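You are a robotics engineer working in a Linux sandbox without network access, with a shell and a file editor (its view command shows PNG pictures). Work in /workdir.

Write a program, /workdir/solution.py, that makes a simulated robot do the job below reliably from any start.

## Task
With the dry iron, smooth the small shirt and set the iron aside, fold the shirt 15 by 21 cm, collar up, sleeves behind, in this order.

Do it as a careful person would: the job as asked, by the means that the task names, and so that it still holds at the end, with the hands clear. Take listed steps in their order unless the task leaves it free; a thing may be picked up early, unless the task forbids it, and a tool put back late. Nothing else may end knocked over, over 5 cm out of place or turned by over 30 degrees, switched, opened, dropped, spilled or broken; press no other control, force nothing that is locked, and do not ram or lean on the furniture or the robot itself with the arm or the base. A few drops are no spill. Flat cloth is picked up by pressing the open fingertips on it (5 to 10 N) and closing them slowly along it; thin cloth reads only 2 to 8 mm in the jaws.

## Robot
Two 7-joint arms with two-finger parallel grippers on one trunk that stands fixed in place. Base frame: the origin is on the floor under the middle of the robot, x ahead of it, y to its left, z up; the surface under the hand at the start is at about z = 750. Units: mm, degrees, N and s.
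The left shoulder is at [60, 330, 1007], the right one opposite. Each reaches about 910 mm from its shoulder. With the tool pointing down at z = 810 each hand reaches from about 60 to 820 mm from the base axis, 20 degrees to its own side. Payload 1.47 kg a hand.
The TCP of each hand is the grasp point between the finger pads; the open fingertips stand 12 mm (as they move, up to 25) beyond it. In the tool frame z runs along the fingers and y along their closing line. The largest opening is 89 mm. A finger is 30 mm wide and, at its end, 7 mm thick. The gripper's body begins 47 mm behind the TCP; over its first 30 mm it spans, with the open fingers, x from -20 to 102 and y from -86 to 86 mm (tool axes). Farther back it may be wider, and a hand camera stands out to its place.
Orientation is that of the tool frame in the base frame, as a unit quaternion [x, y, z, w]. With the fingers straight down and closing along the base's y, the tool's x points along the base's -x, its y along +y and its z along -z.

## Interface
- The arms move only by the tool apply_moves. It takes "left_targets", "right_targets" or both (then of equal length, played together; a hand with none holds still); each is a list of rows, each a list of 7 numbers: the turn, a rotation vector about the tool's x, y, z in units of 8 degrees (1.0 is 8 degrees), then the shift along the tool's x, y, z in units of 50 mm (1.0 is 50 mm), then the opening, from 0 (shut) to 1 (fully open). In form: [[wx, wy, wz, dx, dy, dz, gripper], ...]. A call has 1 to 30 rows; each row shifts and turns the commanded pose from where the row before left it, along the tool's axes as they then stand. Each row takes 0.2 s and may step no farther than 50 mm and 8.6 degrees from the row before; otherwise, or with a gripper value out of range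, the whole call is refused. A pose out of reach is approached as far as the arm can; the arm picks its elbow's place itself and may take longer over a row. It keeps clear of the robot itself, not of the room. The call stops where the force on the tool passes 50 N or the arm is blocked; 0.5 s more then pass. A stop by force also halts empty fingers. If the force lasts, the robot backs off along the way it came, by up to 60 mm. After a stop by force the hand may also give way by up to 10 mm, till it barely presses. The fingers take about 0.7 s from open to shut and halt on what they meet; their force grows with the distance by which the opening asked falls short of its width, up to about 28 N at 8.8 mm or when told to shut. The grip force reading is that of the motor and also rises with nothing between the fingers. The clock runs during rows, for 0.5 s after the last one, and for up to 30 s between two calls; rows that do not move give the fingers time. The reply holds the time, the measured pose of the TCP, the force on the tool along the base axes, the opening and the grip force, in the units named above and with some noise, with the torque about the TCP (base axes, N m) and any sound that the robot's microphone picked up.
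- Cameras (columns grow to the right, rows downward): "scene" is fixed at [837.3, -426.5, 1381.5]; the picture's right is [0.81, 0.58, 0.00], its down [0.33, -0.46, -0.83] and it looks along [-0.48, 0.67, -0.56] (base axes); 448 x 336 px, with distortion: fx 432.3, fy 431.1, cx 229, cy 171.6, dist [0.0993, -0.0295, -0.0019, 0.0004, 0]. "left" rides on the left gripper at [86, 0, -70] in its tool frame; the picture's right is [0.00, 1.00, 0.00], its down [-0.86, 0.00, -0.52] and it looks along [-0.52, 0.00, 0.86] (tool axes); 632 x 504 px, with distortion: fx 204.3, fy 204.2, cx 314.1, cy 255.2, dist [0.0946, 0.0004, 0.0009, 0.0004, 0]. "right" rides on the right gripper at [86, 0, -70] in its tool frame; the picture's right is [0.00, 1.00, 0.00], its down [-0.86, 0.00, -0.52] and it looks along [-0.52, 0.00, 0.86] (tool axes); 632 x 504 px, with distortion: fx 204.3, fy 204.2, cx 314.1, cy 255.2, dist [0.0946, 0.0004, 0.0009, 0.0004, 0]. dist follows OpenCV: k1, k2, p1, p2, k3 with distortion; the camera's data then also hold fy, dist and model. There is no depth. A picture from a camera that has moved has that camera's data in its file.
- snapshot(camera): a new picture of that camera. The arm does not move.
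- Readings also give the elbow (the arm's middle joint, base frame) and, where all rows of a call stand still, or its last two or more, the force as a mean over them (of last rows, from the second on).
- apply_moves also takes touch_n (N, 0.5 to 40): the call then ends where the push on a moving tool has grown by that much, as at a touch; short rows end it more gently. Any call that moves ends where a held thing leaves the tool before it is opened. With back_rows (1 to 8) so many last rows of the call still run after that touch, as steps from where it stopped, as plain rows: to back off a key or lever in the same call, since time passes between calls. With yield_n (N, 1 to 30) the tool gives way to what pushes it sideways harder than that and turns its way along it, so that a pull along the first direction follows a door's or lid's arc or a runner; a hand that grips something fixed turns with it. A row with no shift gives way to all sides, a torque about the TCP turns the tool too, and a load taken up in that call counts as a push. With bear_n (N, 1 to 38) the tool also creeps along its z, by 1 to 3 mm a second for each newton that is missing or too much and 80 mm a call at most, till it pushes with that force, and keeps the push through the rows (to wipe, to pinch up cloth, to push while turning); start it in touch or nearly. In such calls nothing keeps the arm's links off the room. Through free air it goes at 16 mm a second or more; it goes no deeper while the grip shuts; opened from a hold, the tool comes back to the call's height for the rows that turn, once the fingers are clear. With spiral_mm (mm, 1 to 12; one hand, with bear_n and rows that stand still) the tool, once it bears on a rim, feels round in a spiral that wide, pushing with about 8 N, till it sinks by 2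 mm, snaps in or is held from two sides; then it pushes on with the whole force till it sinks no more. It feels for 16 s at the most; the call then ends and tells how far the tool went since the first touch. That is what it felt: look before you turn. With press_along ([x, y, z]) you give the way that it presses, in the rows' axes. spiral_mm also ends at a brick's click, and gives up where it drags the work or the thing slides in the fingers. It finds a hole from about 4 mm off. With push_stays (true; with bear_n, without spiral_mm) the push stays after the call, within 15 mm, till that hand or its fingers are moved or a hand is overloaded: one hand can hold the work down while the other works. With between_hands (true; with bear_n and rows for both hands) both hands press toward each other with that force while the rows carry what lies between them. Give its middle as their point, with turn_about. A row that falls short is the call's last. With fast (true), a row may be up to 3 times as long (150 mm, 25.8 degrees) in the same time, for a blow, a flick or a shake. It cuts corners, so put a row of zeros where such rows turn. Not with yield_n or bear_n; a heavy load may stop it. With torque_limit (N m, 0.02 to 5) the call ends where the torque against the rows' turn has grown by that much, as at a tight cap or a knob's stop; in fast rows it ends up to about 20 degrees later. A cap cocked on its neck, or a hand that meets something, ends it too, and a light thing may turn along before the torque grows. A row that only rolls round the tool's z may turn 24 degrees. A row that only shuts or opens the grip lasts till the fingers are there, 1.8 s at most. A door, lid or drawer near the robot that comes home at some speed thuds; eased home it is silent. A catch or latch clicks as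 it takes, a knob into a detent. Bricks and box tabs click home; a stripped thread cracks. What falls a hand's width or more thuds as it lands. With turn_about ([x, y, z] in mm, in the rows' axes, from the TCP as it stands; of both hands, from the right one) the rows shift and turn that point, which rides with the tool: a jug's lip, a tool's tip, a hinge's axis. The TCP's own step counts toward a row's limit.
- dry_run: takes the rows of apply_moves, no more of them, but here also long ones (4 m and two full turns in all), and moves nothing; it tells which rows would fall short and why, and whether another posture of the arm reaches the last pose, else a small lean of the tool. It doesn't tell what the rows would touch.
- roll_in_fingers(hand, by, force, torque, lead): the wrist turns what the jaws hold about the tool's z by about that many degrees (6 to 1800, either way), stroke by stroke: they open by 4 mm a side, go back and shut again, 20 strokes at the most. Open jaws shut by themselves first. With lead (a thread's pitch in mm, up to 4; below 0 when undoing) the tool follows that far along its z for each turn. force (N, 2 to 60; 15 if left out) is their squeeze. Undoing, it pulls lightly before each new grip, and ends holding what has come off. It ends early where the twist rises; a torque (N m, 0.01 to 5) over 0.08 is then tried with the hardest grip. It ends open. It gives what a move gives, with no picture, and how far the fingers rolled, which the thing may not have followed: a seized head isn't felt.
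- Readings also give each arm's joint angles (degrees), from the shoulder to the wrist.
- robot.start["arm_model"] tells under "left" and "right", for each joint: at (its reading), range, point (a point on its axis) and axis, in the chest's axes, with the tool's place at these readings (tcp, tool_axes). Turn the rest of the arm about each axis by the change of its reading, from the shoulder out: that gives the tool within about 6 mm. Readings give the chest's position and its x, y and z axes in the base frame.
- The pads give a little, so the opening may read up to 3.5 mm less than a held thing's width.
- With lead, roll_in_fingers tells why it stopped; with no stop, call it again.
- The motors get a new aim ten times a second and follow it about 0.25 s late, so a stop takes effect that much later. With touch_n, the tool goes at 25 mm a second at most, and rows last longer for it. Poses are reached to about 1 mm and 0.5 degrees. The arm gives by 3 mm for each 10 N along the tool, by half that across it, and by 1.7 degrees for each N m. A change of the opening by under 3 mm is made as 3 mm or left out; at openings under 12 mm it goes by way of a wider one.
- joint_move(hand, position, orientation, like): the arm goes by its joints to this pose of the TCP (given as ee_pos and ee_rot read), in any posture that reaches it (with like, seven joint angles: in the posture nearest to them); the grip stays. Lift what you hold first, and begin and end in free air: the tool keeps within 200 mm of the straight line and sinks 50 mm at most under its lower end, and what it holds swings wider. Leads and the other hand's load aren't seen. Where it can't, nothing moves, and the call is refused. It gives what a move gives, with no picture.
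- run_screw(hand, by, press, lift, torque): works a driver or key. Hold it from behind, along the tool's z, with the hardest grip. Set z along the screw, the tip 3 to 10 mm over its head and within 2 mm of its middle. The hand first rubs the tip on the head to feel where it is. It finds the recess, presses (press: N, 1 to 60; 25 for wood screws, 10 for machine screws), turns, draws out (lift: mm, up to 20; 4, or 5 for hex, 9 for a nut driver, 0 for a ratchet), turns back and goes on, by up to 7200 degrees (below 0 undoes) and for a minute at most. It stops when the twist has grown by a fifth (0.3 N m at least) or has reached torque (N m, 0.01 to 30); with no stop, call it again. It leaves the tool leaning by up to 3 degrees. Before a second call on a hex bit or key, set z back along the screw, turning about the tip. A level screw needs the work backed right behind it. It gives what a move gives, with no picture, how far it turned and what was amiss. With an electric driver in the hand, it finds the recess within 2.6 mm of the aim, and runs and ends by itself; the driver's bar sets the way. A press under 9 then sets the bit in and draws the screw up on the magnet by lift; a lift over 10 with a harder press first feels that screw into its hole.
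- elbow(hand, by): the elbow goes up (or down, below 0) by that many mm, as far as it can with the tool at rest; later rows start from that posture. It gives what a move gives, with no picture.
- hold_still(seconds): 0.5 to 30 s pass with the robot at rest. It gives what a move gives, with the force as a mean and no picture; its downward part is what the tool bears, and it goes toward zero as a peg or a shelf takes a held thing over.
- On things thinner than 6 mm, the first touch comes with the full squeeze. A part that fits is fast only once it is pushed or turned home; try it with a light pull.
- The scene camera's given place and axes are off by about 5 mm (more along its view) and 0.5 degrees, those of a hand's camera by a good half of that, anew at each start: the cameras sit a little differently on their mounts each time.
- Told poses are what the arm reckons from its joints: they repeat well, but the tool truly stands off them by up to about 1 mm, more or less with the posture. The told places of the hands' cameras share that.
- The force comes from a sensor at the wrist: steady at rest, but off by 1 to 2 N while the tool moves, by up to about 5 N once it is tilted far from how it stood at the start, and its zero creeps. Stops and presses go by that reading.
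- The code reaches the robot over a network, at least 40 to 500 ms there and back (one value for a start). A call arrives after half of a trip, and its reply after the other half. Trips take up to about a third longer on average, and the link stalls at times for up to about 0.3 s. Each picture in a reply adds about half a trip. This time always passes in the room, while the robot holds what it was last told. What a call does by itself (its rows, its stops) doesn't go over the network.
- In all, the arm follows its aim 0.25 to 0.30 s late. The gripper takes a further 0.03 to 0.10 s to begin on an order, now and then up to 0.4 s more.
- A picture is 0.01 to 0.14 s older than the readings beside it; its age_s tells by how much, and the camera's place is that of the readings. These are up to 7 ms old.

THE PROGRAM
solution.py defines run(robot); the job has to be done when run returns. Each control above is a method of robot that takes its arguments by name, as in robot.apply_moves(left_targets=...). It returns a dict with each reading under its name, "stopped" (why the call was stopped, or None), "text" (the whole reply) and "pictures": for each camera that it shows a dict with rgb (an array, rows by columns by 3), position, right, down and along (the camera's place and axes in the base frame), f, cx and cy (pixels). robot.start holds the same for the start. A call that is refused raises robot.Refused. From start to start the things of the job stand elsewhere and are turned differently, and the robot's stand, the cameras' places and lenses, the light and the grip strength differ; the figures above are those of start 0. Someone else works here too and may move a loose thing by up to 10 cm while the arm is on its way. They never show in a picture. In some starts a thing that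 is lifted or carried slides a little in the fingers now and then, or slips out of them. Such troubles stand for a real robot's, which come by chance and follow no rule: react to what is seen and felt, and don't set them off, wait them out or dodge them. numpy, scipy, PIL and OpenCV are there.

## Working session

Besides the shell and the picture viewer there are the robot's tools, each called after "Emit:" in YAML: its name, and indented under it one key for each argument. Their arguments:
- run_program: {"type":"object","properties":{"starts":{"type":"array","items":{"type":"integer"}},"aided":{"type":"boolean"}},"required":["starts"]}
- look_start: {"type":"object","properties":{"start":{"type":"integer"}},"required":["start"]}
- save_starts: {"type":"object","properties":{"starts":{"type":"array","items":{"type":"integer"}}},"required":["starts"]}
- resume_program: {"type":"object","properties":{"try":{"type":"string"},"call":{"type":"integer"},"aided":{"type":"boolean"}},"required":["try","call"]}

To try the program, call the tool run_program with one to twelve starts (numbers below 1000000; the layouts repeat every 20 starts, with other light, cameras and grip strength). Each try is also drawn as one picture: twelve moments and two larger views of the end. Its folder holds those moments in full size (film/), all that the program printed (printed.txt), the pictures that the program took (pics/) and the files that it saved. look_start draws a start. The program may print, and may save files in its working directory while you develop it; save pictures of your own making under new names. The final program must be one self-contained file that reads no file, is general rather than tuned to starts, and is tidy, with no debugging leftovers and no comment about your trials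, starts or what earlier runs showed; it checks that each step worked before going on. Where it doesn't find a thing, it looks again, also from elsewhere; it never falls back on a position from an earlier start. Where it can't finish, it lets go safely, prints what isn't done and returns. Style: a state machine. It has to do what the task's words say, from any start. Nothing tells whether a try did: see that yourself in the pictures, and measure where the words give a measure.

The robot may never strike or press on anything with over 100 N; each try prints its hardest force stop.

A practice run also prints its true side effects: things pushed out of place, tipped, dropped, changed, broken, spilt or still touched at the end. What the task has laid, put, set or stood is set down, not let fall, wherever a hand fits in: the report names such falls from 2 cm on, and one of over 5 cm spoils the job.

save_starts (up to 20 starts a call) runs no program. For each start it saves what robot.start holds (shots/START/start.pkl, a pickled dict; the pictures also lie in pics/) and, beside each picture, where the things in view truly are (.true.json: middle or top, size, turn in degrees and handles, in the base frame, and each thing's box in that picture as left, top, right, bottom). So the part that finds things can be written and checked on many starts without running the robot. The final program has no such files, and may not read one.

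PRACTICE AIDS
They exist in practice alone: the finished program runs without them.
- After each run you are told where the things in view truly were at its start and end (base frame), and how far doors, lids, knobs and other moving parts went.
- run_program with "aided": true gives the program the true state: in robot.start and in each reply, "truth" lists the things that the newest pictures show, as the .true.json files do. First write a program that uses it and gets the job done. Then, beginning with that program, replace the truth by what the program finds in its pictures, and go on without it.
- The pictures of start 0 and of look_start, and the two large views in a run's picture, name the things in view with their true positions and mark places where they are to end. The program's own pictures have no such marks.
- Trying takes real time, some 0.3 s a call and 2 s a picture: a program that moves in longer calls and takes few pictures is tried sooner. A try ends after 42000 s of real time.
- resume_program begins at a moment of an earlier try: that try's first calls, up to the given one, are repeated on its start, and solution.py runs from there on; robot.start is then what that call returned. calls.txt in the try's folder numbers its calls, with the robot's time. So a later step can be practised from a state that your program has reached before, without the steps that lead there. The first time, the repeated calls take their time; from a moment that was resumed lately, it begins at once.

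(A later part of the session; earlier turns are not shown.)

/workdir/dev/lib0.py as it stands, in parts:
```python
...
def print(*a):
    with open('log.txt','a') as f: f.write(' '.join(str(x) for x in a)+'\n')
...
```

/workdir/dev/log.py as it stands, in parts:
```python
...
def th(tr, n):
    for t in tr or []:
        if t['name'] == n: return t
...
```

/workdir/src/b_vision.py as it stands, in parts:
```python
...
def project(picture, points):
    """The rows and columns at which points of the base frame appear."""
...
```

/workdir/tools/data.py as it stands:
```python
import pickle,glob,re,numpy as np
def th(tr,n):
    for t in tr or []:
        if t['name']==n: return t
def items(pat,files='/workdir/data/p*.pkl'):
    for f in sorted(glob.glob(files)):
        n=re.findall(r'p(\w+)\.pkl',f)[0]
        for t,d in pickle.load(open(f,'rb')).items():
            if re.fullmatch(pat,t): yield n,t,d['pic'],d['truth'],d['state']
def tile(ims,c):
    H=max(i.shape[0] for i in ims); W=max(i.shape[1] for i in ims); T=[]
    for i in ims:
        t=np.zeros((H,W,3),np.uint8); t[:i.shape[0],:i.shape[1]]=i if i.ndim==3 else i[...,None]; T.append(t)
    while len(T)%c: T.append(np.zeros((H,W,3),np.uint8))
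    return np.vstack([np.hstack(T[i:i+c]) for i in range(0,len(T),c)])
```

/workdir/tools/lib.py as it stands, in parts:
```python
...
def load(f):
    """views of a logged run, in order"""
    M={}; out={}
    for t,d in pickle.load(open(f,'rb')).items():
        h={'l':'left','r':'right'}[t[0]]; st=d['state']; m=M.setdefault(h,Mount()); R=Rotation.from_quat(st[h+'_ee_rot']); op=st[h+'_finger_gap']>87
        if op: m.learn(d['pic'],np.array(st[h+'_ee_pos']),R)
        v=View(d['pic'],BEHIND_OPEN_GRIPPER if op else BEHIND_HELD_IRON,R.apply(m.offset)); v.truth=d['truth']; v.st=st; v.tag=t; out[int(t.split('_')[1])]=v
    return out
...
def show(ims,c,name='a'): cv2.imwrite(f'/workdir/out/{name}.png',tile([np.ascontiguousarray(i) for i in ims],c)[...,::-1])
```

```bash
cd /workdir && cat > /tmp/c.py <<'E'
exec(open('/workdir/tools/lib.py').read())
ims=[]
def crop(v,P,w):
    r,c=project(v.picture,np.array(P,float)); r,c=int(r),int(c); im=np.pad(v.picture['rgb'],((w,w),(w,w),(0,0)))[r:r+2*w,c:c+2*w]; return cv2.resize(im,(310,310),interpolation=cv2.INTER_CUBIC)
for n in (13,15):
    V=load(f'data/r14_{n}.pkl'); ks=[j for j in V if 'inspect_packet' in V[j].tag]
    t=th(V[ks[0]].truth,'small shirt'); print(t)
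    ims+=[crop(V[j],t['centre'],85) for j in ks]
    im=cv2.imread(sorted(glob.glob(f'runs/014_start{n}/film/*'))[-1])[...,::-1]; print(im.shape); ims.append(cv2.resize(im,(310,310)))
show(ims,4)
E
python3 /tmp/c.py; for n in 13 15; do python3 tools/lg.py data/r14_$n.txt | sed -n '/== fold_in_half/,/== inspect_packet/p' | cut -c1-170; done
```

```text
{'name': 'small shirt', 'centre': [417.0, 28.0, 762.0], 'corners': [[489.0, -60.0, 758.0], [490.0, 147.0, 752.0], [341.0, 144.0, 760.0], [349.0, -63.0, 764.0]], 'top_z': 786.0, 'own_corners': [[412.0, 109.0, 765.0], [437.0, 109.0, 765.0], [437.0, 86.0, 766.0], [397.0, 89.0, 758.0]], 'lies_open': 0.26, 'neck': [419.0, 129.0, 784.0]}
(400, 640, 3)
{'name': 'small shirt', 'centre': [479.0, 142.0, 763.0], 'corners': [[548.0, 56.0, 757.0], [554.0, 264.0, 751.0], [411.0, 267.0, 751.0], [408.0, 54.0, 757.0]], 'top_z': 792.0, 'own_corners': [[480.0, 229.0, 764.0], [503.0, 228.0, 758.0], [506.0, 192.0, 757.0], [474.0, 201.0, 764.0]], 'lies_open': 0.27, 'neck': [474.0, 225.0, 780.0]}
(400, 640, 3)
== fold_in_half real 3464
164 t290.1 join R[320,-500,1000] F[0.1,0.2,0.2] q[-36,-44,-3,152,9,60,-42] S-175,-3,15 -175,21,15 162,12,9 167,-18,11 199,6,6 top779
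165 t293.8 join L[411,-260,951] F[-0.1,-0.4,-0.1] q[63,47,-5,52,-1,79,60]
166 t294.9 L[410,-305,881] F[0.2,-0.3,-0.2]
168 t297.2 L[411,-309,818] F[0,-0.4,0.1] g46.3
169 t298.5 L[410,-306,794] F[-0.2,-0.2,0] g46.3
170 t300.2 L[411,-272,781] F[0,-0.3,0.1] g46.3
171 t307.2 L[412,-252,778] F[-0.8,-1.1,7.1] g2.8 S-172,-3,15 -172,21,15 165,12,10 168,-18,14 189,7,10 top775
172 t311.4 L[413,148,794] F[-0.4,0.1,-0.9] g2.8 S-173,-4,15 -172,21,16 -150,21,16 -152,-19,8 -198,3,31 top785
173 t312.9 L[415,181,850] F[-0.1,0,-0.3] g35.6 S-172,-4,15 -172,21,15 -149,21,16 -152,-19,8 -192,2,34 top786
174 t314.3 L[415,181,926] F[-0.4,-0.2,-0.8] g35.6
-> shirt ((415-63j), (-90.5)) iron ((587+254j), (-2))
== inspect_packet real 3713
== fold_in_half real 3736
148 t315.5 join R[320,-500,999] F[0.2,0.3,0.3] q[-36,-44,-2,152,9,60,-42] S-177,-2,16 -177,21,8 164,15,9 165,-8,12 199,-0,6 top779
149 t318.3 join L[474,-140,949] F[-0.1,0.2,0.3] q[43,32,7,76,-4,72,50]
150 t319.6 L[475,-184,880] F[-0.2,-0.1,-0.3]
152 t321.6 L[475,-185,818] F[0.2,-0.2,0.1] g46.4
153 t323.0 L[476,-184,794] F[0.2,-0.2,0] g46.4
154 t324.9 L[475,-150,780] F[0.5,-0.3,0.4] g46.0 S-177,-2,16 -177,21,8 162,15,9 162,-8,13 177,1,3 top778
155 t327.6 L[477,-130,778] F[0.7,-0.5,8.6] g1.6 S-177,-2,16 -177,21,8 163,17,12 162,-7,17 180,2,1 top779
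156 t332.1 L[480,258,792] F[0.3,-0.3,-0.2] g1.6 S-178,-1,13 -176,22,7 -140,25,7 -148,-6,14 -178,-8,22 top795
157 t333.9 L[482,290,849] F[0.2,-0.4,-0.3] g35.5 S-177,-1,14 -176,22,8 -140,25,7 -148,-7,14 -172,-7,30 top792
158 t335.3 L[482,290,925] F[0.4,-0.4,-0.1] g35.5
-> shirt ((478+52j), (-90.9)) iron ((686+403j), (1))
== inspect_packet real 3912
```

View /workdir/out/a.png

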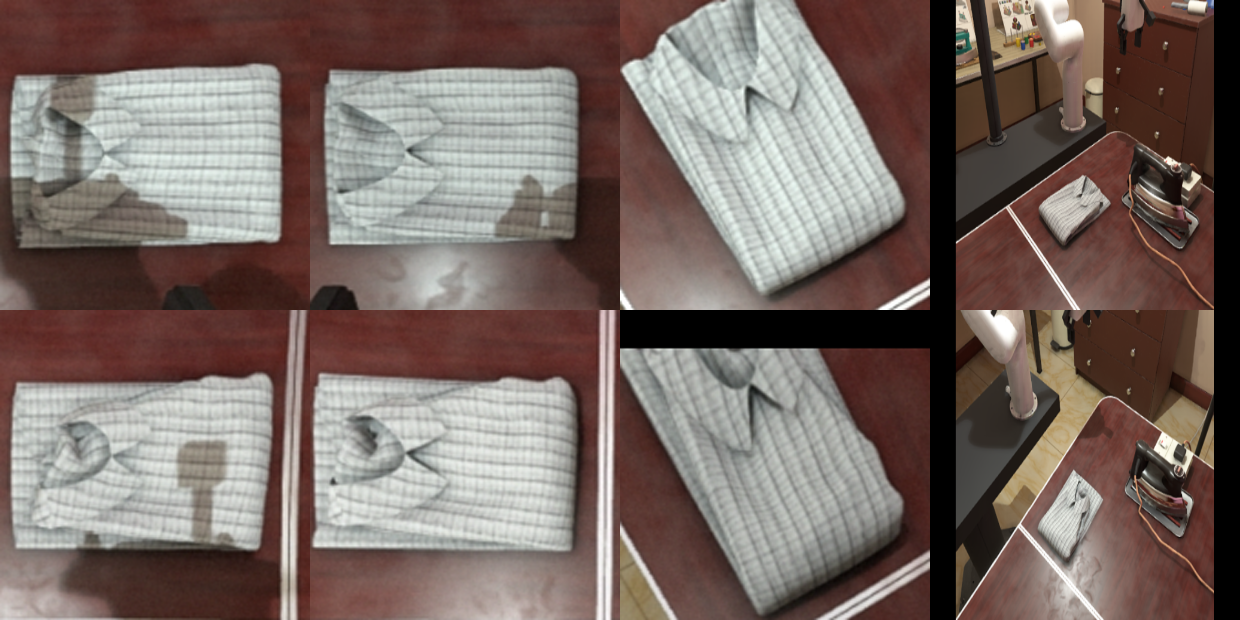

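```bash
cd /workdir; ls; ls src dev tools data | head -150; wc -l src/*
```

```text
__pycache__
data
dev
out
pics
runs
shots
solution.py
src
start0
tools
data:
g11.pkl
g18.pkl
g2.pkl
g5.pkl
p200.pkl
p201.pkl
p202.pkl
p203.pkl
p205.pkl
p206.pkl
p208.pkl
p211.pkl
p214.pkl
p217.pkl
p218.pkl
p219.pkl
r13_0.pkl
r13_0.txt
r13_11.pkl
r13_11.txt
r13_13.pkl
r13_13.txt
r13_15.pkl
r13_15.txt
r13_17.pkl
r13_17.txt
r13_18.pkl
r13_18.txt
r13_2.pkl
r13_2.txt
r13_201.pkl
r13_201.txt
r13_3.pkl
r13_3.txt
r13_4.pkl
r13_4.txt
r13_5.pkl
r13_5.txt
r13_6.pkl
r13_6.txt
r14_0.pkl
r14_0.txt
r14_1.pkl
r14_1.txt
r14_11.pkl
r14_11.txt
r14_13.pkl
r14_13.txt
r14_15.pkl
r14_15.txt
r14_17.pkl
r14_17.txt
r14_19.pkl
r14_19.txt
r14_2.pkl
r14_2.txt
r14_3.pkl
r14_3.txt
r14_4.pkl
r14_4.txt
r14_5.pkl
r14_5.txt
r14_6.pkl
r14_6.txt

dev:
e1.py
e2.py
e3.py
e4.py
e5.py
e6.py
ghost.py
lib0.py
lib1.py
log.py
var.py

src:
a_head.py
b_vision.py
c_arms.py
d_job.py

tools:
build.sh
data.py
dump.py
fake.py
fake2.py
irn.py
keep.sh
kin.py
lg.py
lib.py
mont.py
o1.py
sheet.py
var.py
vis.py
z.py
  118 src/a_head.py
  274 src/b_vision.py
  328 src/c_arms.py
  391 src/d_job.py
 1111 total
```

```bash
cd /workdir; cat src/a_head.py src/b_vision.py
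```

```text
"""Iron a small shirt, set the iron back on its rest, and fold the shirt to 15 by 21 cm.

Lengths are in mm and angles in degrees. A place on the table is a complex number, x + iy in
the base frame. The job is a state machine (class Job); it finds things with the hand cameras.
"""
import contextlib
import itertools
from collections import Counter, namedtuple

import cv2
import numpy as np
from scipy import ndimage
from scipy.spatial.transform import Rotation

TABLE_Z = 750
PACKET_WIDTH, PACKET_LENGTH = 150, 210


class Trouble(Exception):
    """A step did not go as planned."""


# ---------------------------------------------------------------- geometry

def way(angle):
    """The unit step along a heading."""
    return np.exp(1j * np.radians(angle))


def wrap(angle):
    return (angle + 180) % 360 - 180


def xyz(place, z):
    place = np.asarray(place)
    return np.stack(np.broadcast_arrays(place.real, place.imag, z), -1).astype(float)


def mirrored(half):
    """A closed outline from its half on one side of the real axis."""
    half = np.array(half)
    return np.r_[half, half[::-1].conj()]


def spaced(line, step):
    """Points along a broken line, at most `step` apart."""
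    pieces = [np.linspace(a, b, int(np.ceil(abs(b - a) / step)), endpoint=False)
              for a, b in zip(line[:-1], line[1:])]
    return np.concatenate(pieces + [line[-1:]])


class Frame(namedtuple("Frame", "origin heading")):
    """How a thing lies on the table. Its own coordinates are u + iv, with u along the heading."""

    def at(self, own):
        return self.origin + np.asarray(own) * way(self.heading)

    def own(self, place):
        return (place - self.origin) / way(self.heading)

    def shifted(self, by):
        return Frame(self.origin + by, self.heading)

    def is_near(self, other, distance, angle):
        return (abs(self.origin - other.origin) < distance
                and abs(wrap(self.heading - other.heading)) < angle)


class Grid:
    """Square cells on the table, around a frame's origin. Rows run along u, columns along v."""

    def __init__(self, frame, half_u, half_v, cell):
        self.frame, self.cell = frame, cell
        self.u = np.arange(-(half_u // cell), half_u // cell + 1) * cell
        self.v = np.arange(-(half_v // cell), half_v // cell + 1) * cell
        self.own = self.u[:, None] + 1j * self.v
        self.places = frame.at(self.own)

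    def index(self, places):
        """Fractional rows and columns of these places."""
        own = (self.frame.own(places) - self.own[0, 0]) / self.cell
        return own.real, own.imag

    def filled(self, outline):
        rows, columns = self.index(outline)
        mask = np.zeros(self.own.shape, np.uint8)
        cv2.fillPoly(mask, [np.round(np.c_[columns, rows] * 16).astype(np.int32)], 1, shift=4)
        return mask > 0

    def distance_to(self, mask):
        return ndimage.distance_transform_edt(~mask) * self.cell

    def without_thin(self, mask, width):
        """The mask without its parts that are narrower than `width`."""
        size = int(width // self.cell) | 1
        disc = cv2.getStructuringElement(cv2.MORPH_ELLIPSE, (size, size))
        return cv2.morphologyEx(mask.astype(np.uint8), cv2.MORPH_OPEN, disc) > 0


# ---------------------------------------------------------------- the things' shapes

# The shirt lies face down; u runs from its middle to the collar.
SHIRT = mirrored([-215, -215 + 46j, -211 + 80j, -204 + 103j, -192 + 131j, -175 + 154j, 34 + 156j,
                  16 + 194j, 59 + 224j, 173 + 132j, 200 + 60j, 206])
SHIRT_RADIUS = 233
COLLAR = mirrored([178, 186 + 68j, 210 + 68j])

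# The iron, from the point of its handle over which it balances; u runs to the nose.
SOLE = mirrored([-80 + 44j, -30 + 52j, 20 + 50j, 70 + 36j, 110 + 17j, 138])
IRON_BODY = mirrored([-90 + 48j, -30 + 58j, 20 + 56j, 70 + 42j, 110 + 23j, 144])
DIAL_U, DIAL_RADIUS = 83, 15
DIAL_HEIGHT, GRIP_HEIGHT = 115, 97
CORD_OUTLET = -50 - 87j

# The iron's rest, from where the iron's balance point belongs.
REST = mirrored([-90 + 68j, 146 + 68j])
REST_RAILS = [mirrored([-68 + 4j, 124 + 4j]) + 1j * v for v in (-37.5, -12.5, 12.5, 37.5)]
REST_TOP = TABLE_Z + 9


# ---------------------------------------------------------------- seeing

# What the open gripper, or the gripper with the iron in it, hides in its camera (column, row).
BEHIND_OPEN_GRIPPER = [(0, 455), (85, 375), (140, 360), (195, 278), (232, 278), (246, 325),
                       (215, 420), (415, 420), (384, 325), (398, 278), (435, 278), (490, 360),
                       (545, 375), (632, 455), (632, 504), (0, 504)]
BEHIND_HELD_IRON = [(0, 490), (120, 385), (215, 330), (225, 235), (140, 245), (140, 195),
                    (225, 165), (235, 105), (315, 80), (395, 105), (410, 200), (410, 330),
                    (510, 385), (632, 490), (632, 504), (0, 504)]
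RED = 0.115


# The open finger's outline in the tool frame, edge by edge: start, end and the way out of it.
FINGER_EDGES = [((15, 54.5, -24), (15, 51, 9), (0, 1, 0)), ((15, 50, 11), (15, 46, 11), (1, 0, 1)),
                ((12, 44.4, 12), (-13, 44.4, 12), (0, -1, 0)),
                ((-15, 44.4, 10), (-15, 44.4, -24), (0, -1, 0))]


def project(picture, points):
    """The rows and columns at which points of the base frame appear."""
    rays = points - picture["position"]
    depth = np.maximum(rays @ picture["along"], 1)
    x, y = rays @ picture["right"] / depth, rays @ picture["down"] / depth
    k1, k2, p1, p2, k3 = picture["dist"]
    r2 = x * x + y * y
    radial = 1 + r2 * (k1 + r2 * (k2 + r2 * k3))
    return [picture["cy"] + picture["fy"] * (y * radial + p1 * (r2 + 2 * y * y) + 2 * p2 * x * y),
            picture["cx"] + picture["f"] * (x * radial + 2 * p1 * x * y + p2 * (r2 + 2 * x * x))]


class Mount:
    """How far a hand camera sits from its told place, judged by where it sees the open fingers."""

    def __init__(self):
        steps = np.arange(-10, 11.)
        self.offsets = np.stack(np.meshgrid(steps, steps, steps, indexing="ij"), -1)
        self.evidence = np.zeros(self.offsets.shape[:3])
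        self.offset = np.zeros(3)

    def learn(self, picture, position, rotation):
        light = np.log(picture["rgb"][..., 0] + 10.0)
        for start, end, out in FINGER_EDGES:
            for side in ([1, 1, 1], [1, -1, 1]):
                edge = np.linspace(start, end, 6) * side - self.offsets[..., None, :]
                outside, inside = (ndimage.map_coordinates(light, project(
                    picture, position + (edge + by) @ rotation.as_matrix().T), order=1)
                    for by in (np.multiply(out, side), -np.multiply(out, side)))
                self.evidence += np.clip(outside - inside, -0.2, 0.6).mean(-1)
        self.offset = self.offsets[self.evidence >= 0.97 * self.evidence.max()].mean(axis=0)


class View:
    """One picture. The table is red; cloth and metal are not, in light or in shadow."""

    def __init__(self, picture, hidden, correction):
        self.picture = dict(picture, position=picture["position"] + correction)
        rgb = cv2.GaussianBlur(picture["rgb"].astype(np.float32), (0, 0), 0.7)
        r, g, b = rgb.transpose(2, 0, 1)
        covered = cv2.fillPoly(np.zeros(r.shape, np.uint8), [np.array(hidden)], 1) > 0
        self.redness = (r - g) / (r + g + 10)
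        white = ~covered & (b >= np.percentile(b[~covered], 95))
        self.redness -= np.clip(np.median(self.redness[white]), -0.06, 0.06)
        self.light = np.log(r + 10)
        self.redness[covered] = self.light[covered] = np.nan

    def sample(self, layer, places, z):
        """The layer's values where these points appear; NaN where they are not in view."""
        pixels = project(self.picture, xyz(places, z))
        return ndimage.map_coordinates(layer, pixels, order=1, cval=np.nan)

    def slide(self, place, z, to_z):
        """Where the line of sight through a point passes another height."""
        x, y, height = self.picture["position"]
        foot = complex(x, y)
        return foot + (place - foot) * (height - to_z) / (height - z)


def redness(views, places, z):
    """Glare on the table moves with the camera, so the reddest view counts."""
    return np.fmax.reduce([view.sample(view.redness, places, z) for view in views])


def paleness(views, places, z):
    """1 on cloth or metal, -1 on the bare table, 0 where nothing is seen."""
    return np.nan_to_num(np.clip((RED - redness(views, places, z)) / 0.04, -1, 1))


def best_match(grid, values, pattern, headings, radius):
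    """The frame in which `pattern(grid, frame)` agrees best with the values on the grid."""
    patch = Grid(Frame(0, grid.frame.heading), radius, radius, grid.cell)
    best = (-np.inf, None)
    for heading in headings:
        kernel = pattern(patch, Frame(0, heading)).astype(np.float32)
        score = cv2.filter2D(values.astype(np.float32), -1, kernel / abs(kernel).sum(),
                             borderType=cv2.BORDER_CONSTANT)
        if score.max() > best[0]:
            best = (score.max(), Frame(grid.places.flat[score.argmax()], heading))
    return best


def rimmed(grid, inside, width):
    """+1 in a band inside a shape's edge, -1 in a band outside it."""
    return (1.0 * (inside & (grid.distance_to(~inside) <= width))
            - (~inside & (grid.distance_to(inside) <= width)))


def whole(own):
    return np.ones(np.shape(own), bool)


def fit_shirt(views, shirt, part=whole):
    """Fit the shirt's outline, or a part of it, to the edges near it.

    Returns the frame and the share of the points in view that have an edge within 12 mm.
    """
    line = spaced(SHIRT, 8)
    points, steps = (line[1:] + line[:-1]) / 2, np.diff(line)
    chosen = part(points) & ((points.real < COLLAR[0].real) | (abs(points.imag) > 80))
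    points, outward = points[chosen], (1j * steps / abs(steps))[chosen]
    offsets = np.arange(-24, 25)
    for tolerance in (12, 6, 4):
        across = shirt.at(points[:, None] + outward[:, None] * offsets)
        pale = paleness(views, across, TABLE_Z + 3)
        drop = ndimage.correlate1d(pale, np.r_[np.ones(6), 0, -np.ones(6)] / 12, mode="nearest")
        error = offsets[np.argmax(drop - 0.01 * abs(offsets), axis=1)]
        found, in_view = drop.max(axis=1) > 0.6, pale[:, 18:31].all(axis=1)
        if found.sum() < 0.3 * len(points):
            return shirt, 0
        slopes = np.c_[outward.real, outward.imag, (1j * points * outward.conj()).real]
        step = np.zeros(3)
        for _ in range(8):
            weight = found / np.hypot(1, (error - slopes @ step) / tolerance) ** 2
            step = np.linalg.lstsq(slopes * weight[:, None], error * weight, rcond=None)[0]
        shirt = Frame(shirt.at(complex(*step[:2])), wrap(shirt.heading + np.degrees(step[2])))
    return shirt, np.mean((found & (abs(error - slopes @ step) < 12))[in_view])


def find_shirt(views, near, part=whole):
    """The shirt, by that part of it which is still to lie open; or None."""
    def pattern(patch, frame):
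        return rimmed(patch, patch.filled(frame.at(SHIRT)), 30) * part(frame.own(patch.places))

    grid = Grid(Frame(near, 0), 480, 480, 6)
    _, shirt = best_match(grid, paleness(views, grid.places, TABLE_Z + 3), pattern,
                          range(-180, 180, 6), SHIRT_RADIUS + 36)
    shirt, share = fit_shirt(views, shirt, part)
    return shirt if share > 0.65 else None


def find_table_edge(views, near):
    """The x of the table's edge on the robot's side."""
    grid = Grid(Frame(near, 0), 450, 330, 3)
    red = redness(views, grid.places, TABLE_Z)
    share = (red > RED + 0.08).sum(axis=1) / np.maximum(np.isfinite(red).sum(axis=1), 1)
    beyond = np.flatnonzero((share < 0.1) & (grid.u < -100))
    return near.real + grid.u[beyond.max() + 1 if len(beyond) else 0]


def find_other_things(views, grid, shirt, table_edge):
    """The cells of the table on which something other than the shirt lies or stands."""
    pale = (paleness(views, grid.places, TABLE_Z + 3) > 0) & (grid.places.real > table_edge)
    return grid.without_thin(pale & (grid.distance_to(grid.filled(shirt.at(SHIRT))) > 8), 22)


Outline = namedtuple("Outline", "frame length width")


class Cloth:
    """The piece of cloth that covers most of the table around a frame's origin."""

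    def __init__(self, views, near, table_edge):
        self.grid = grid = Grid(near, 340, 340, 2)
        pale = (paleness(views, grid.places, TABLE_Z + 6) > 0) & (grid.places.real > table_edge + 3)
        pieces, _ = ndimage.label(grid.without_thin(pale, 22))
        counts = np.bincount(pieces[abs(grid.own) < 200], minlength=2)
        self.mask = pieces == counts[1:].argmax() + 1
        self.places = grid.places[self.mask]
        if len(self.places) * grid.cell ** 2 < PACKET_WIDTH * PACKET_LENGTH / 2:
            raise Trouble("the shirt is not in sight")

    def has_moved(self, views):
        """Whether bare table shows where the cloth was."""
        bare = redness(views, self.grid.places, TABLE_Z + 6) > RED + 0.09
        return self.grid.without_thin(bare & (self.grid.distance_to(~self.mask) > 6), 16).any()

    def outline(self):
        """The smallest rectangle round the cloth, with its length about along the grid's u."""
        boxes = []
        for heading in self.grid.frame.heading + np.arange(-20, 20.1, 0.5):
            own = self.places / way(heading)
            low, high = (complex(end(own.real), end(own.imag)) for end in (np.min, np.max))
            boxes.append(Outline(Frame((low + high) / 2 * way(heading), heading),
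                                 (high - low).real, (high - low).imag))
        return min(boxes, key=lambda box: box.length * box.width)


Iron = namedtuple("Iron", "frame sole_z")


def iron_marks():
    """Points on the iron's black parts and points just beside them: (own place, height) each."""
    def row(a, b, height, count):
        return [(place, height) for place in np.linspace(a, b, count)]

    sleeve = np.array([-53 - 37j, -45 - 70j])
    dark = (row(*sleeve, 73, 8) + row(-46 - 66j, -45 - 69j, 73, 6)
            + row(-83 - 2j, -83 + 2j, 81, 3))
    beside = (row(*(sleeve + 13), 73, 8)[4:] + row(*(sleeve - 13), 73, 8)[4:]
              + row(-44 - 76j, -43 - 79j, 73, 6) + row(-93 - 4j, -93 + 4j, 81, 3))
    for side in (1j, -1j):
        dark += (row(-57 + 10 * side, 58 + 10 * side, 104, 8)
                 + row(-73 + 10 * side, -71 + 32 * side, 31, 4)
                 + row(-67 + 34 * side, 23 + 27 * side, 41, 6))
        beside += (row(-91 + 14 * side, -89 + 40 * side, 31, 4)
                   + row(-67 + 53 * side, 33 + 53 * side, 21, 6)
                   + row(53 + 25 * side, 83 + 25 * side, 104, 3))
    return [(np.array([p for p, _ in marks]), np.array([h for _, h in marks]))
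            for marks in (dark, beside)]


def find_rings(view, grid, z):
    """The places that look most like the bright rim of the iron's dial."""
    light = view.sample(view.light, grid.places, z).astype(np.float32)

    def moved(by):
        shift = np.float32([[1, 0, -by.imag / grid.cell], [0, 1, -by.real / grid.cell]])
        return cv2.warpAffine(light, shift, light.shape[::-1], borderValue=np.nan)

    score = np.zeros_like(light)
    for spoke in way(np.arange(0, 360, 15)):
        flanks = np.maximum(moved(spoke * (DIAL_RADIUS - 4.5)), moved(spoke * (DIAL_RADIUS + 4.5)))
        score += np.nan_to_num(np.clip(moved(spoke * DIAL_RADIUS) - flanks, -0.1, 0.3)) / 24
    peaks = (score == ndimage.maximum_filter(score, 15)) & (score > 0.06)
    return grid.places[peaks][np.argsort(-score[peaks])[:5]]


def find_iron(view, near, radius):
    """The iron standing on its sole, or None: a dial, with the black body on one side of it."""
    ring_z = TABLE_Z + 5 + DIAL_HEIGHT
    headings = np.arange(-180, 180)[:, None, None]
    soles = TABLE_Z + np.arange(-2, 15.)[None, :, None]
    best, iron = 0.3, None
    for ring in find_rings(view, Grid(Frame(near, 0), radius, radius, 1), ring_z):
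        frames = Frame(view.slide(ring, ring_z, soles + DIAL_HEIGHT) - DIAL_U * way(headings),
                       headings)
        marks = [(frames.at(own), soles + height) for own, height in iron_marks()]
        level = np.nanpercentile(view.sample(view.light, *marks[0]), 3)
        unlike_black = np.maximum((view.light - level - 0.2) / 0.7, (view.redness - 0.12) / 0.15)
        dark, beside = (np.nan_to_num(view.sample(np.clip(unlike_black, 0, 1), *mark), nan=0.5)
                        for mark in marks)
        score = ndimage.gaussian_filter(beside.mean(-1) - dark.mean(-1), 1.2,
                                        mode=("wrap", "nearest"))
        if score.max() > best:
            best = score.max()
            i, j = np.unravel_index(score.argmax(), score.shape)
            iron = Iron(Frame(frames.origin[i, j, 0], headings[i, 0, 0]), soles[0, j, 0])
    return iron


def find_rest(view, near, iron=None):
    """The rest within about 13 cm of where it was, or None. An iron hides the part under it."""
    def pattern(patch, frame):
        plate = patch.filled(frame.at(REST))
        rails = np.any([patch.filled(frame.at(rail)) for rail in REST_RAILS], axis=0)
        return 1.0 * plate - 2.5 * rails - (~plate & (patch.distance_to(plate) < 16))

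    grid = Grid(near, 290, 220, 2)
    pale = paleness([view], grid.places, REST_TOP - 3)
    if iron:
        pale[grid.filled(iron.at(IRON_BODY))] = 0
    score, rest = best_match(grid, pale, pattern, near.heading + np.arange(-30, 31, 3), 180)
    return rest if score > 0.2 else None
```

```bash
cd /workdir; cat src/c_arms.py
```

```text
# ---------------------------------------------------------------- moving

HANDS = ("left", "right")
SHOULDERS = {"left": 60 + 330j, "right": 60 - 330j}
SHOULDER_Z, WRIST_REACH, WRIST_OFFSET, WRIST_TO_TCP = 1002, 642, 76, 237
WIDE_OPEN = 89
FINGERTIP = 24  # beyond the TCP, once the fingers are half shut
TRAVEL_Z = 950
ELBOW_DROP = 60


def fingers_down(yaw, tilt=0):
    """The camera is on the side of `yaw`, and `tilt` swings the fingertips toward that side."""
    return Rotation.from_euler("ZYX", [yaw, -tilt, 180], degrees=True)


def in_reach(hand, position, rotation):
    """The wrist's joint stands off the tool's axis, on the side of the shoulder."""
    away = (position - xyz(SHOULDERS[hand], SHOULDER_Z)) @ rotation.as_matrix()
    across = np.hypot(away[..., 0], away[..., 1]) - WRIST_OFFSET
    return np.hypot(across, away[..., 2] - WRIST_TO_TCP) <= WRIST_REACH


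def reachable(hand, pose):
    """This pose or, if it is too far, one that is nearer to the shoulder."""
    while not in_reach(hand, pose.position, pose.rotation):
        pose = pose._replace(position=pose.position + xyz(SHOULDERS[hand] - pose.place, 0) / 50)
    return pose


class Pose(namedtuple("Pose", "position rotation gap")):
    """Where the TCP is, how the tool is turned and how far the fingers are asked to open."""

    @classmethod
    def at(cls, place, z, yaw, tilt=0, gap=WIDE_OPEN):
        return cls(xyz(place, z), fingers_down(yaw, tilt), gap)

    @classmethod
    def of_tips(cls, place, height, rotation, gap):
        """The pose that has the fingertips at this height above the table."""
        return cls(xyz(place, TABLE_Z + height) - rotation.apply([0, 0, FINGERTIP]), rotation, gap)

    @property
    def place(self):
        return complex(*self.position[:2])

    @property
    def yaw(self):
        x, y, _ = self.rotation.apply([1, 0, 0])
        return np.degrees(np.arctan2(y, x))

    def raised(self, by):
        return self._replace(position=self.position + [0, 0, by])

    def at_height(self, z):
        return self.raised(z - self.position[2])

    def with_gap(self, gap):
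        return self._replace(gap=gap)

    def turn_to(self, other):
        return (self.rotation.inv() * other.rotation).as_rotvec(degrees=True)

    def toward(self, other, share):
        turn = Rotation.from_rotvec(self.turn_to(other) * share, degrees=True)
        return Pose(self.position + (other.position - self.position) * share,
                    self.rotation * turn, self.gap + (other.gap - self.gap) * share)

    def rows_to(self, other, speed):
        """How many rows of 0.2 s the straight way takes."""
        return int(1 + max(np.linalg.norm(other.position - self.position) / (0.2 * speed),
                           np.linalg.norm(self.turn_to(other)) / 7.5))

    def row_to(self, other):
        shift = self.rotation.inv().apply(other.position - self.position)
        return np.r_[self.turn_to(other) / 8, shift / 50,
                     np.clip(other.gap / WIDE_OPEN, 0, 1)].tolist()


class Arms:
    """The robot's controls in terms of poses. A move that fails raises Trouble."""

    def __init__(self, robot):
        self.robot, self.reading = robot, robot.start
        self.asked_gaps = dict.fromkeys(HANDS, WIDE_OPEN)
        self.mounts = {hand: Mount() for hand in HANDS}

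    def pose(self, hand):
        return Pose(np.array(self.reading[f"{hand}_ee_pos"]),
                    Rotation.from_quat(self.reading[f"{hand}_ee_rot"]), self.asked_gaps[hand])

    def gap(self, hand):
        return self.reading[f"{hand}_finger_gap"]

    def load(self, hand):
        return -self.reading[f"{hand}_force"][2]

    def follow(self, paths, speed=220, **options):
        """Take the hands together along their lists of poses. Tells whether a touch ended it."""
        hands = list(paths)
        steps = [[self.pose(hand) for hand in hands]]
        for goals in zip(*paths.values()):
            legs = list(zip(steps[-1], goals))
            count = max(start.rows_to(goal, speed) for start, goal in legs)
            steps += [[start.toward(goal, (i + 1) / count) for start, goal in legs]
                      for i in range(count)]
        for first in range(1, len(steps), 30):
            part = dict(zip(hands, zip(*steps[first:first + 30])))
            rows = {f"{hand}_targets": list(map(Pose.row_to, (self.pose(hand), *poses), poses))
                    for hand, poses in part.items()}
            try:
                self.reading = self.robot.apply_moves(**rows, **options)
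            except self.robot.Refused as refusal:
                raise Trouble(f"a move was refused: {refusal}") from refusal
            self.asked_gaps.update({hand: poses[-1].gap for hand, poses in part.items()})
            stopped = self.reading["stopped"]
            if stopped and "touch_n" in options and "as was asked" in stopped:
                return True
            if stopped:
                raise Trouble(f"a move was stopped: {stopped}")
            for hand, poses in part.items():
                if np.linalg.norm(self.pose(hand).position - poses[-1].position) > 18:
                    raise Trouble(f"the {hand} hand fell short of its goal")
        return False

    def go(self, hand, *poses, **options):
        return self.follow({hand: poses}, **options)

    def swing(self, hand, goal, elbow_out=0):
        """Go by the joints, high above the table, into a posture that is far from their limits."""
        goal, side = reachable(hand, goal), 1 if hand == "right" else -1
        bearing = np.angle(goal.place - SHOULDERS[hand], deg=True)
        roll = (goal.yaw + 260) % 360 - 260 - bearing
        posture = [side * bearing - 20 - elbow_out, 35, 30 + elbow_out, 100, -25 - elbow_out / 2,
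                   55, float(np.clip(12 - side * roll, -170, 170))]
        try:
            self.reading = self.robot.joint_move(hand=hand, position=goal.position.tolist(),
                                                 orientation=goal.rotation.as_quat().tolist(),
                                                 like=posture)
        except self.robot.Refused:
            self.go(hand, goal)
        if self.reading["stopped"]:
            raise Trouble(f"a move was stopped: {self.reading['stopped']}")

    def is_wound_up(self, hand):
        """Whether the upper arm has rolled over, toward the end of its range."""
        return abs(self.reading[f"{hand}_joint angles"][2]) > 110

    def spread_elbow(self, hand):
        """With the elbow well out, the hand can pass near the shoulder without winding the arm up."""
        with contextlib.suppress(self.robot.Refused):
            self.reading = self.robot.elbow(hand=hand, by=-ELBOW_DROP)

    def look(self, hand, hidden=BEHIND_OPEN_GRIPPER):
        picture = self.robot.snapshot(camera=hand)["pictures"][hand]
        pose, mount = self.pose(hand), self.mounts[hand]
        if self.gap(hand) > WIDE_OPEN - 2:
            mount.learn(picture, pose.position, pose.rotation)
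        return View(picture, hidden, pose.rotation.apply(mount.offset))


# ---------------------------------------------------------------- planning

IRONING_HEADING = 138  # keeps the cord behind the iron and the wrist clear of its limits
IRONING_Z = TABLE_Z + 2 + GRIP_HEIGHT
CARRY_Z = REST_TOP + 30 + GRIP_HEIGHT
IRONING_MARGIN, IRONING_PUSH, IRONING_SPEED = 45, 6, 65
NEAR, FAR = -1, 1
PINCH_GAP = 46

# A pinch as (shift outward, gap): the inner finger stays, the outer one sweeps the edge up to it.
CLOSING = [(23, PINCH_GAP), (23, PINCH_GAP), (14, 39), (10, 32), (7, 25), (3, 18), (0, 11), (0, 0)]

# Where a side is pinched, and by how much that place is laid down short of its mirror image.
Pinch = namedtuple("Pinch", "u v slack")
SIDE_PINCHES = {"left": Pinch(-153, 122, 0), "right": Pinch(61, 184, 6)}
FOLD_BULGE = 5


def all_in_reach(hand, poses):
    return all(in_reach(hand, pose.position, pose.rotation) for pose in poses)


def corner_drop(tilt):
    """How far a tilted finger's corner stands below the middle of its end."""
    return 15 * abs(np.sin(np.radians(tilt)))


def working_place(views, shirt, table_edge):
    """A place close to the robot where the shirt can turn freely; its collar points right."""
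    grid = Grid(Frame(shirt.origin, 0), 420, 420, 4)
    taken = find_other_things(views, grid, shirt, table_edge) | (grid.places.real < table_edge - 12)
    lack = np.maximum(SHIRT_RADIUS + 18 - grid.distance_to(taken), 0)
    cost = 10 * lack + abs(grid.places - complex(table_edge + SHIRT_RADIUS + 15, shirt.origin.imag))
    return Frame(grid.places.flat[cost.argmin()], -90)


def turning_paths(shirt, goal):
    """Two hands rest on the cloth, slide it to the goal and then turn it there."""
    turn = wrap(goal.heading - shirt.heading)
    stages = [(shirt.origin, -turn / 2)] * 2 + [
        (goal.origin, yaw) for yaw in np.linspace(-turn / 2, turn / 2, 2 + int(abs(turn) / 6))]
    for angle in range(110, 141, 5):
        paths = {hand: [Pose.of_tips(centre + 128 * way(yaw + side * angle), 2.5,
                                     fingers_down(yaw), 36) for centre, yaw in stages]
                 for hand, side in zip(HANDS, (1, -1))}
        if all(all_in_reach(hand, path) for hand, path in paths.items()):
            return paths
    raise Trouble("the shirt is out of reach")


def holding(iron, z, tilt=0, gap=0):
    """The left hand at the iron's handle, with its camera over the heel."""
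    return Pose.at(iron.origin, z, iron.heading - 180, tilt, gap)


def carrying_path(start, goal):
    """The iron is carried low; it turns early, so that its nose swings clear of the socket."""
    turn = (goal.heading + 90) % 360 - (start.heading + 90) % 360
    return [holding(Frame(start.origin + (goal.origin - start.origin) * share,
                          start.heading + turn * min(1, 1.2 * share)), CARRY_Z)
            for share in np.arange(1, 7) / 6]


def ironing_plan(views, shirt, table_edge):
    """Rings from the shirt's middle outward: the hand's tilt, and the places for the handle.

    The handle stays over the cloth, and the iron off the standing collar and other things.
    """
    grid = Grid(shirt, 400, 400, 4)
    keep_off = grid.distance_to(grid.filled(shirt.at(COLLAR))
                                | find_other_things(views, grid, shirt, table_edge)) < 6
    body = Grid(Frame(0, shirt.heading), 150, 150, grid.cell).filled(
        Frame(0, IRONING_HEADING).at(IRON_BODY))
    free = ((cv2.dilate(keep_off.astype(np.uint8), body.astype(np.uint8)) == 0)
            & (grid.distance_to(~grid.filled(shirt.at(SHIRT))) > IRONING_MARGIN))
    for tilt in (0, 10, 20, 30):
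        usable = free & in_reach("left", xyz(grid.places, IRONING_Z),
                                 fingers_down(IRONING_HEADING - 180, tilt))
        if usable.sum() == free.sum():
            break
    depth = grid.distance_to(~usable)
    landing = depth * in_reach("left", xyz(grid.places, CARRY_Z), fingers_down(0))
    if landing.max() < 20:
        raise Trouble("there is no room to iron the shirt")
    path = [grid.places.flat[landing.argmax()]]
    for level in np.arange(0, depth.max() - 10, 45)[::-1]:
        rings, _ = cv2.findContours((depth > level).astype(np.uint8), cv2.RETR_EXTERNAL,
                                    cv2.CHAIN_APPROX_NONE)
        columns, rows = cv2.approxPolyDP(max(rings, key=len), 1, True)[:, 0].T
        ring = grid.places[rows, columns]
        ring = np.roll(ring, -np.argmin(abs(ring - path[-1])))
        path += [*ring, ring[0]]
    return tilt, path + path[:1]


class SideFold:
    """One hand's part in folding a side of the shirt over the line |v| = `line`."""

    def __init__(self, hand, shirt, side, pinch, line):
        self.shirt, self.side, self.pinch, self.line = shirt, side, pinch, line
        for tilt in range(0, 21, 4):
            self.tilt = tilt if hand == "left" else -tilt
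            if all_in_reach(hand, self.closing()):
                return
        raise Trouble(f"the shirt's edge is out of the {hand} hand's reach")

    def tips(self, v, height, gap):
        return Pose.of_tips(self.shirt.at(complex(self.pinch.u, self.side * v)),
                            height + corner_drop(self.tilt),
                            fingers_down(self.shirt.heading, self.tilt), gap)

    def closing(self):
        return [self.tips(self.pinch.v + out, 2, gap) for out, gap in CLOSING]

    def pulling(self, drag):
        return [self.tips(self.pinch.v + drag, 10, 0)]

    def carrying(self, drag):
        radius = self.pinch.v - self.line
        return [self.tips(drag + self.line + radius * np.cos(np.pi * s) + self.pinch.slack * s,
                          5 + 0.85 * radius * np.sin(np.pi * s) + 10 * s, 0)
                for s in np.arange(1, 13) / 12]

    def leaving(self, drag):
        end = drag + 2 * self.line - self.pinch.v + self.pinch.slack
        return [self.tips(end - onward, 15 + up, 27)
                for onward, up in ((1, 0), (2, 1), (9, 10), (17, 30), (17, 60))]


class HalfFold:
    """One hand carries the collar over to the hem, so that the shirt's front comes on top."""

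    PINCH_U, FOLD_U, SLACK, LEAN = 186, SHIRT[0].real + PACKET_LENGTH - 5, 14, 45

    def __init__(self, shirt):
        self.shirt = shirt
        for self.tilt, self.hand in itertools.product(range(0, 41, 5), HANDS):
            if all_in_reach(self.hand, self.flattening() + self.carrying() + self.leaving()):
                return
        raise Trouble("the collar is out of reach")

    def tips(self, u, height, gap, share=0):
        lean = Rotation.from_rotvec(xyz(way(self.shirt.heading - 90), 0) * self.LEAN * share,
                                    degrees=True)
        return Pose.of_tips(self.shirt.at(u), height + corner_drop(self.tilt),
                            lean * fingers_down(self.shirt.heading + 90, self.tilt), gap)

    def flattening(self):
        """The inner finger strokes the collar's standing fall down, so that it ends underneath."""
        return [self.tips(self.PINCH_U + PINCH_GAP / 2 + out, height, PINCH_GAP)
                for out, height in ((34, 16), (12, 14), (0, 6))]

    def closing(self):
        return [self.tips(self.PINCH_U + out, 2, gap) for out, gap in CLOSING]

    def carrying(self):
        radius = self.PINCH_U - self.FOLD_U
        return [self.tips(self.FOLD_U + radius * np.cos(np.pi * s) + self.SLACK * s,
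                          5 + 0.85 * radius * np.sin(np.pi * s) + 22 * s, 0, s)
                for s in np.arange(1, 19) / 18]

    def leaving(self):
        end = 2 * self.FOLD_U - self.PINCH_U + self.SLACK
        return [self.tips(end - onward, 27 + up, 36, share) for onward, up, share in
                ((1, 0, 1), (2, 1, 1), (15, 8, 1), (30, 25, 1), (35, 55, 1))]
```

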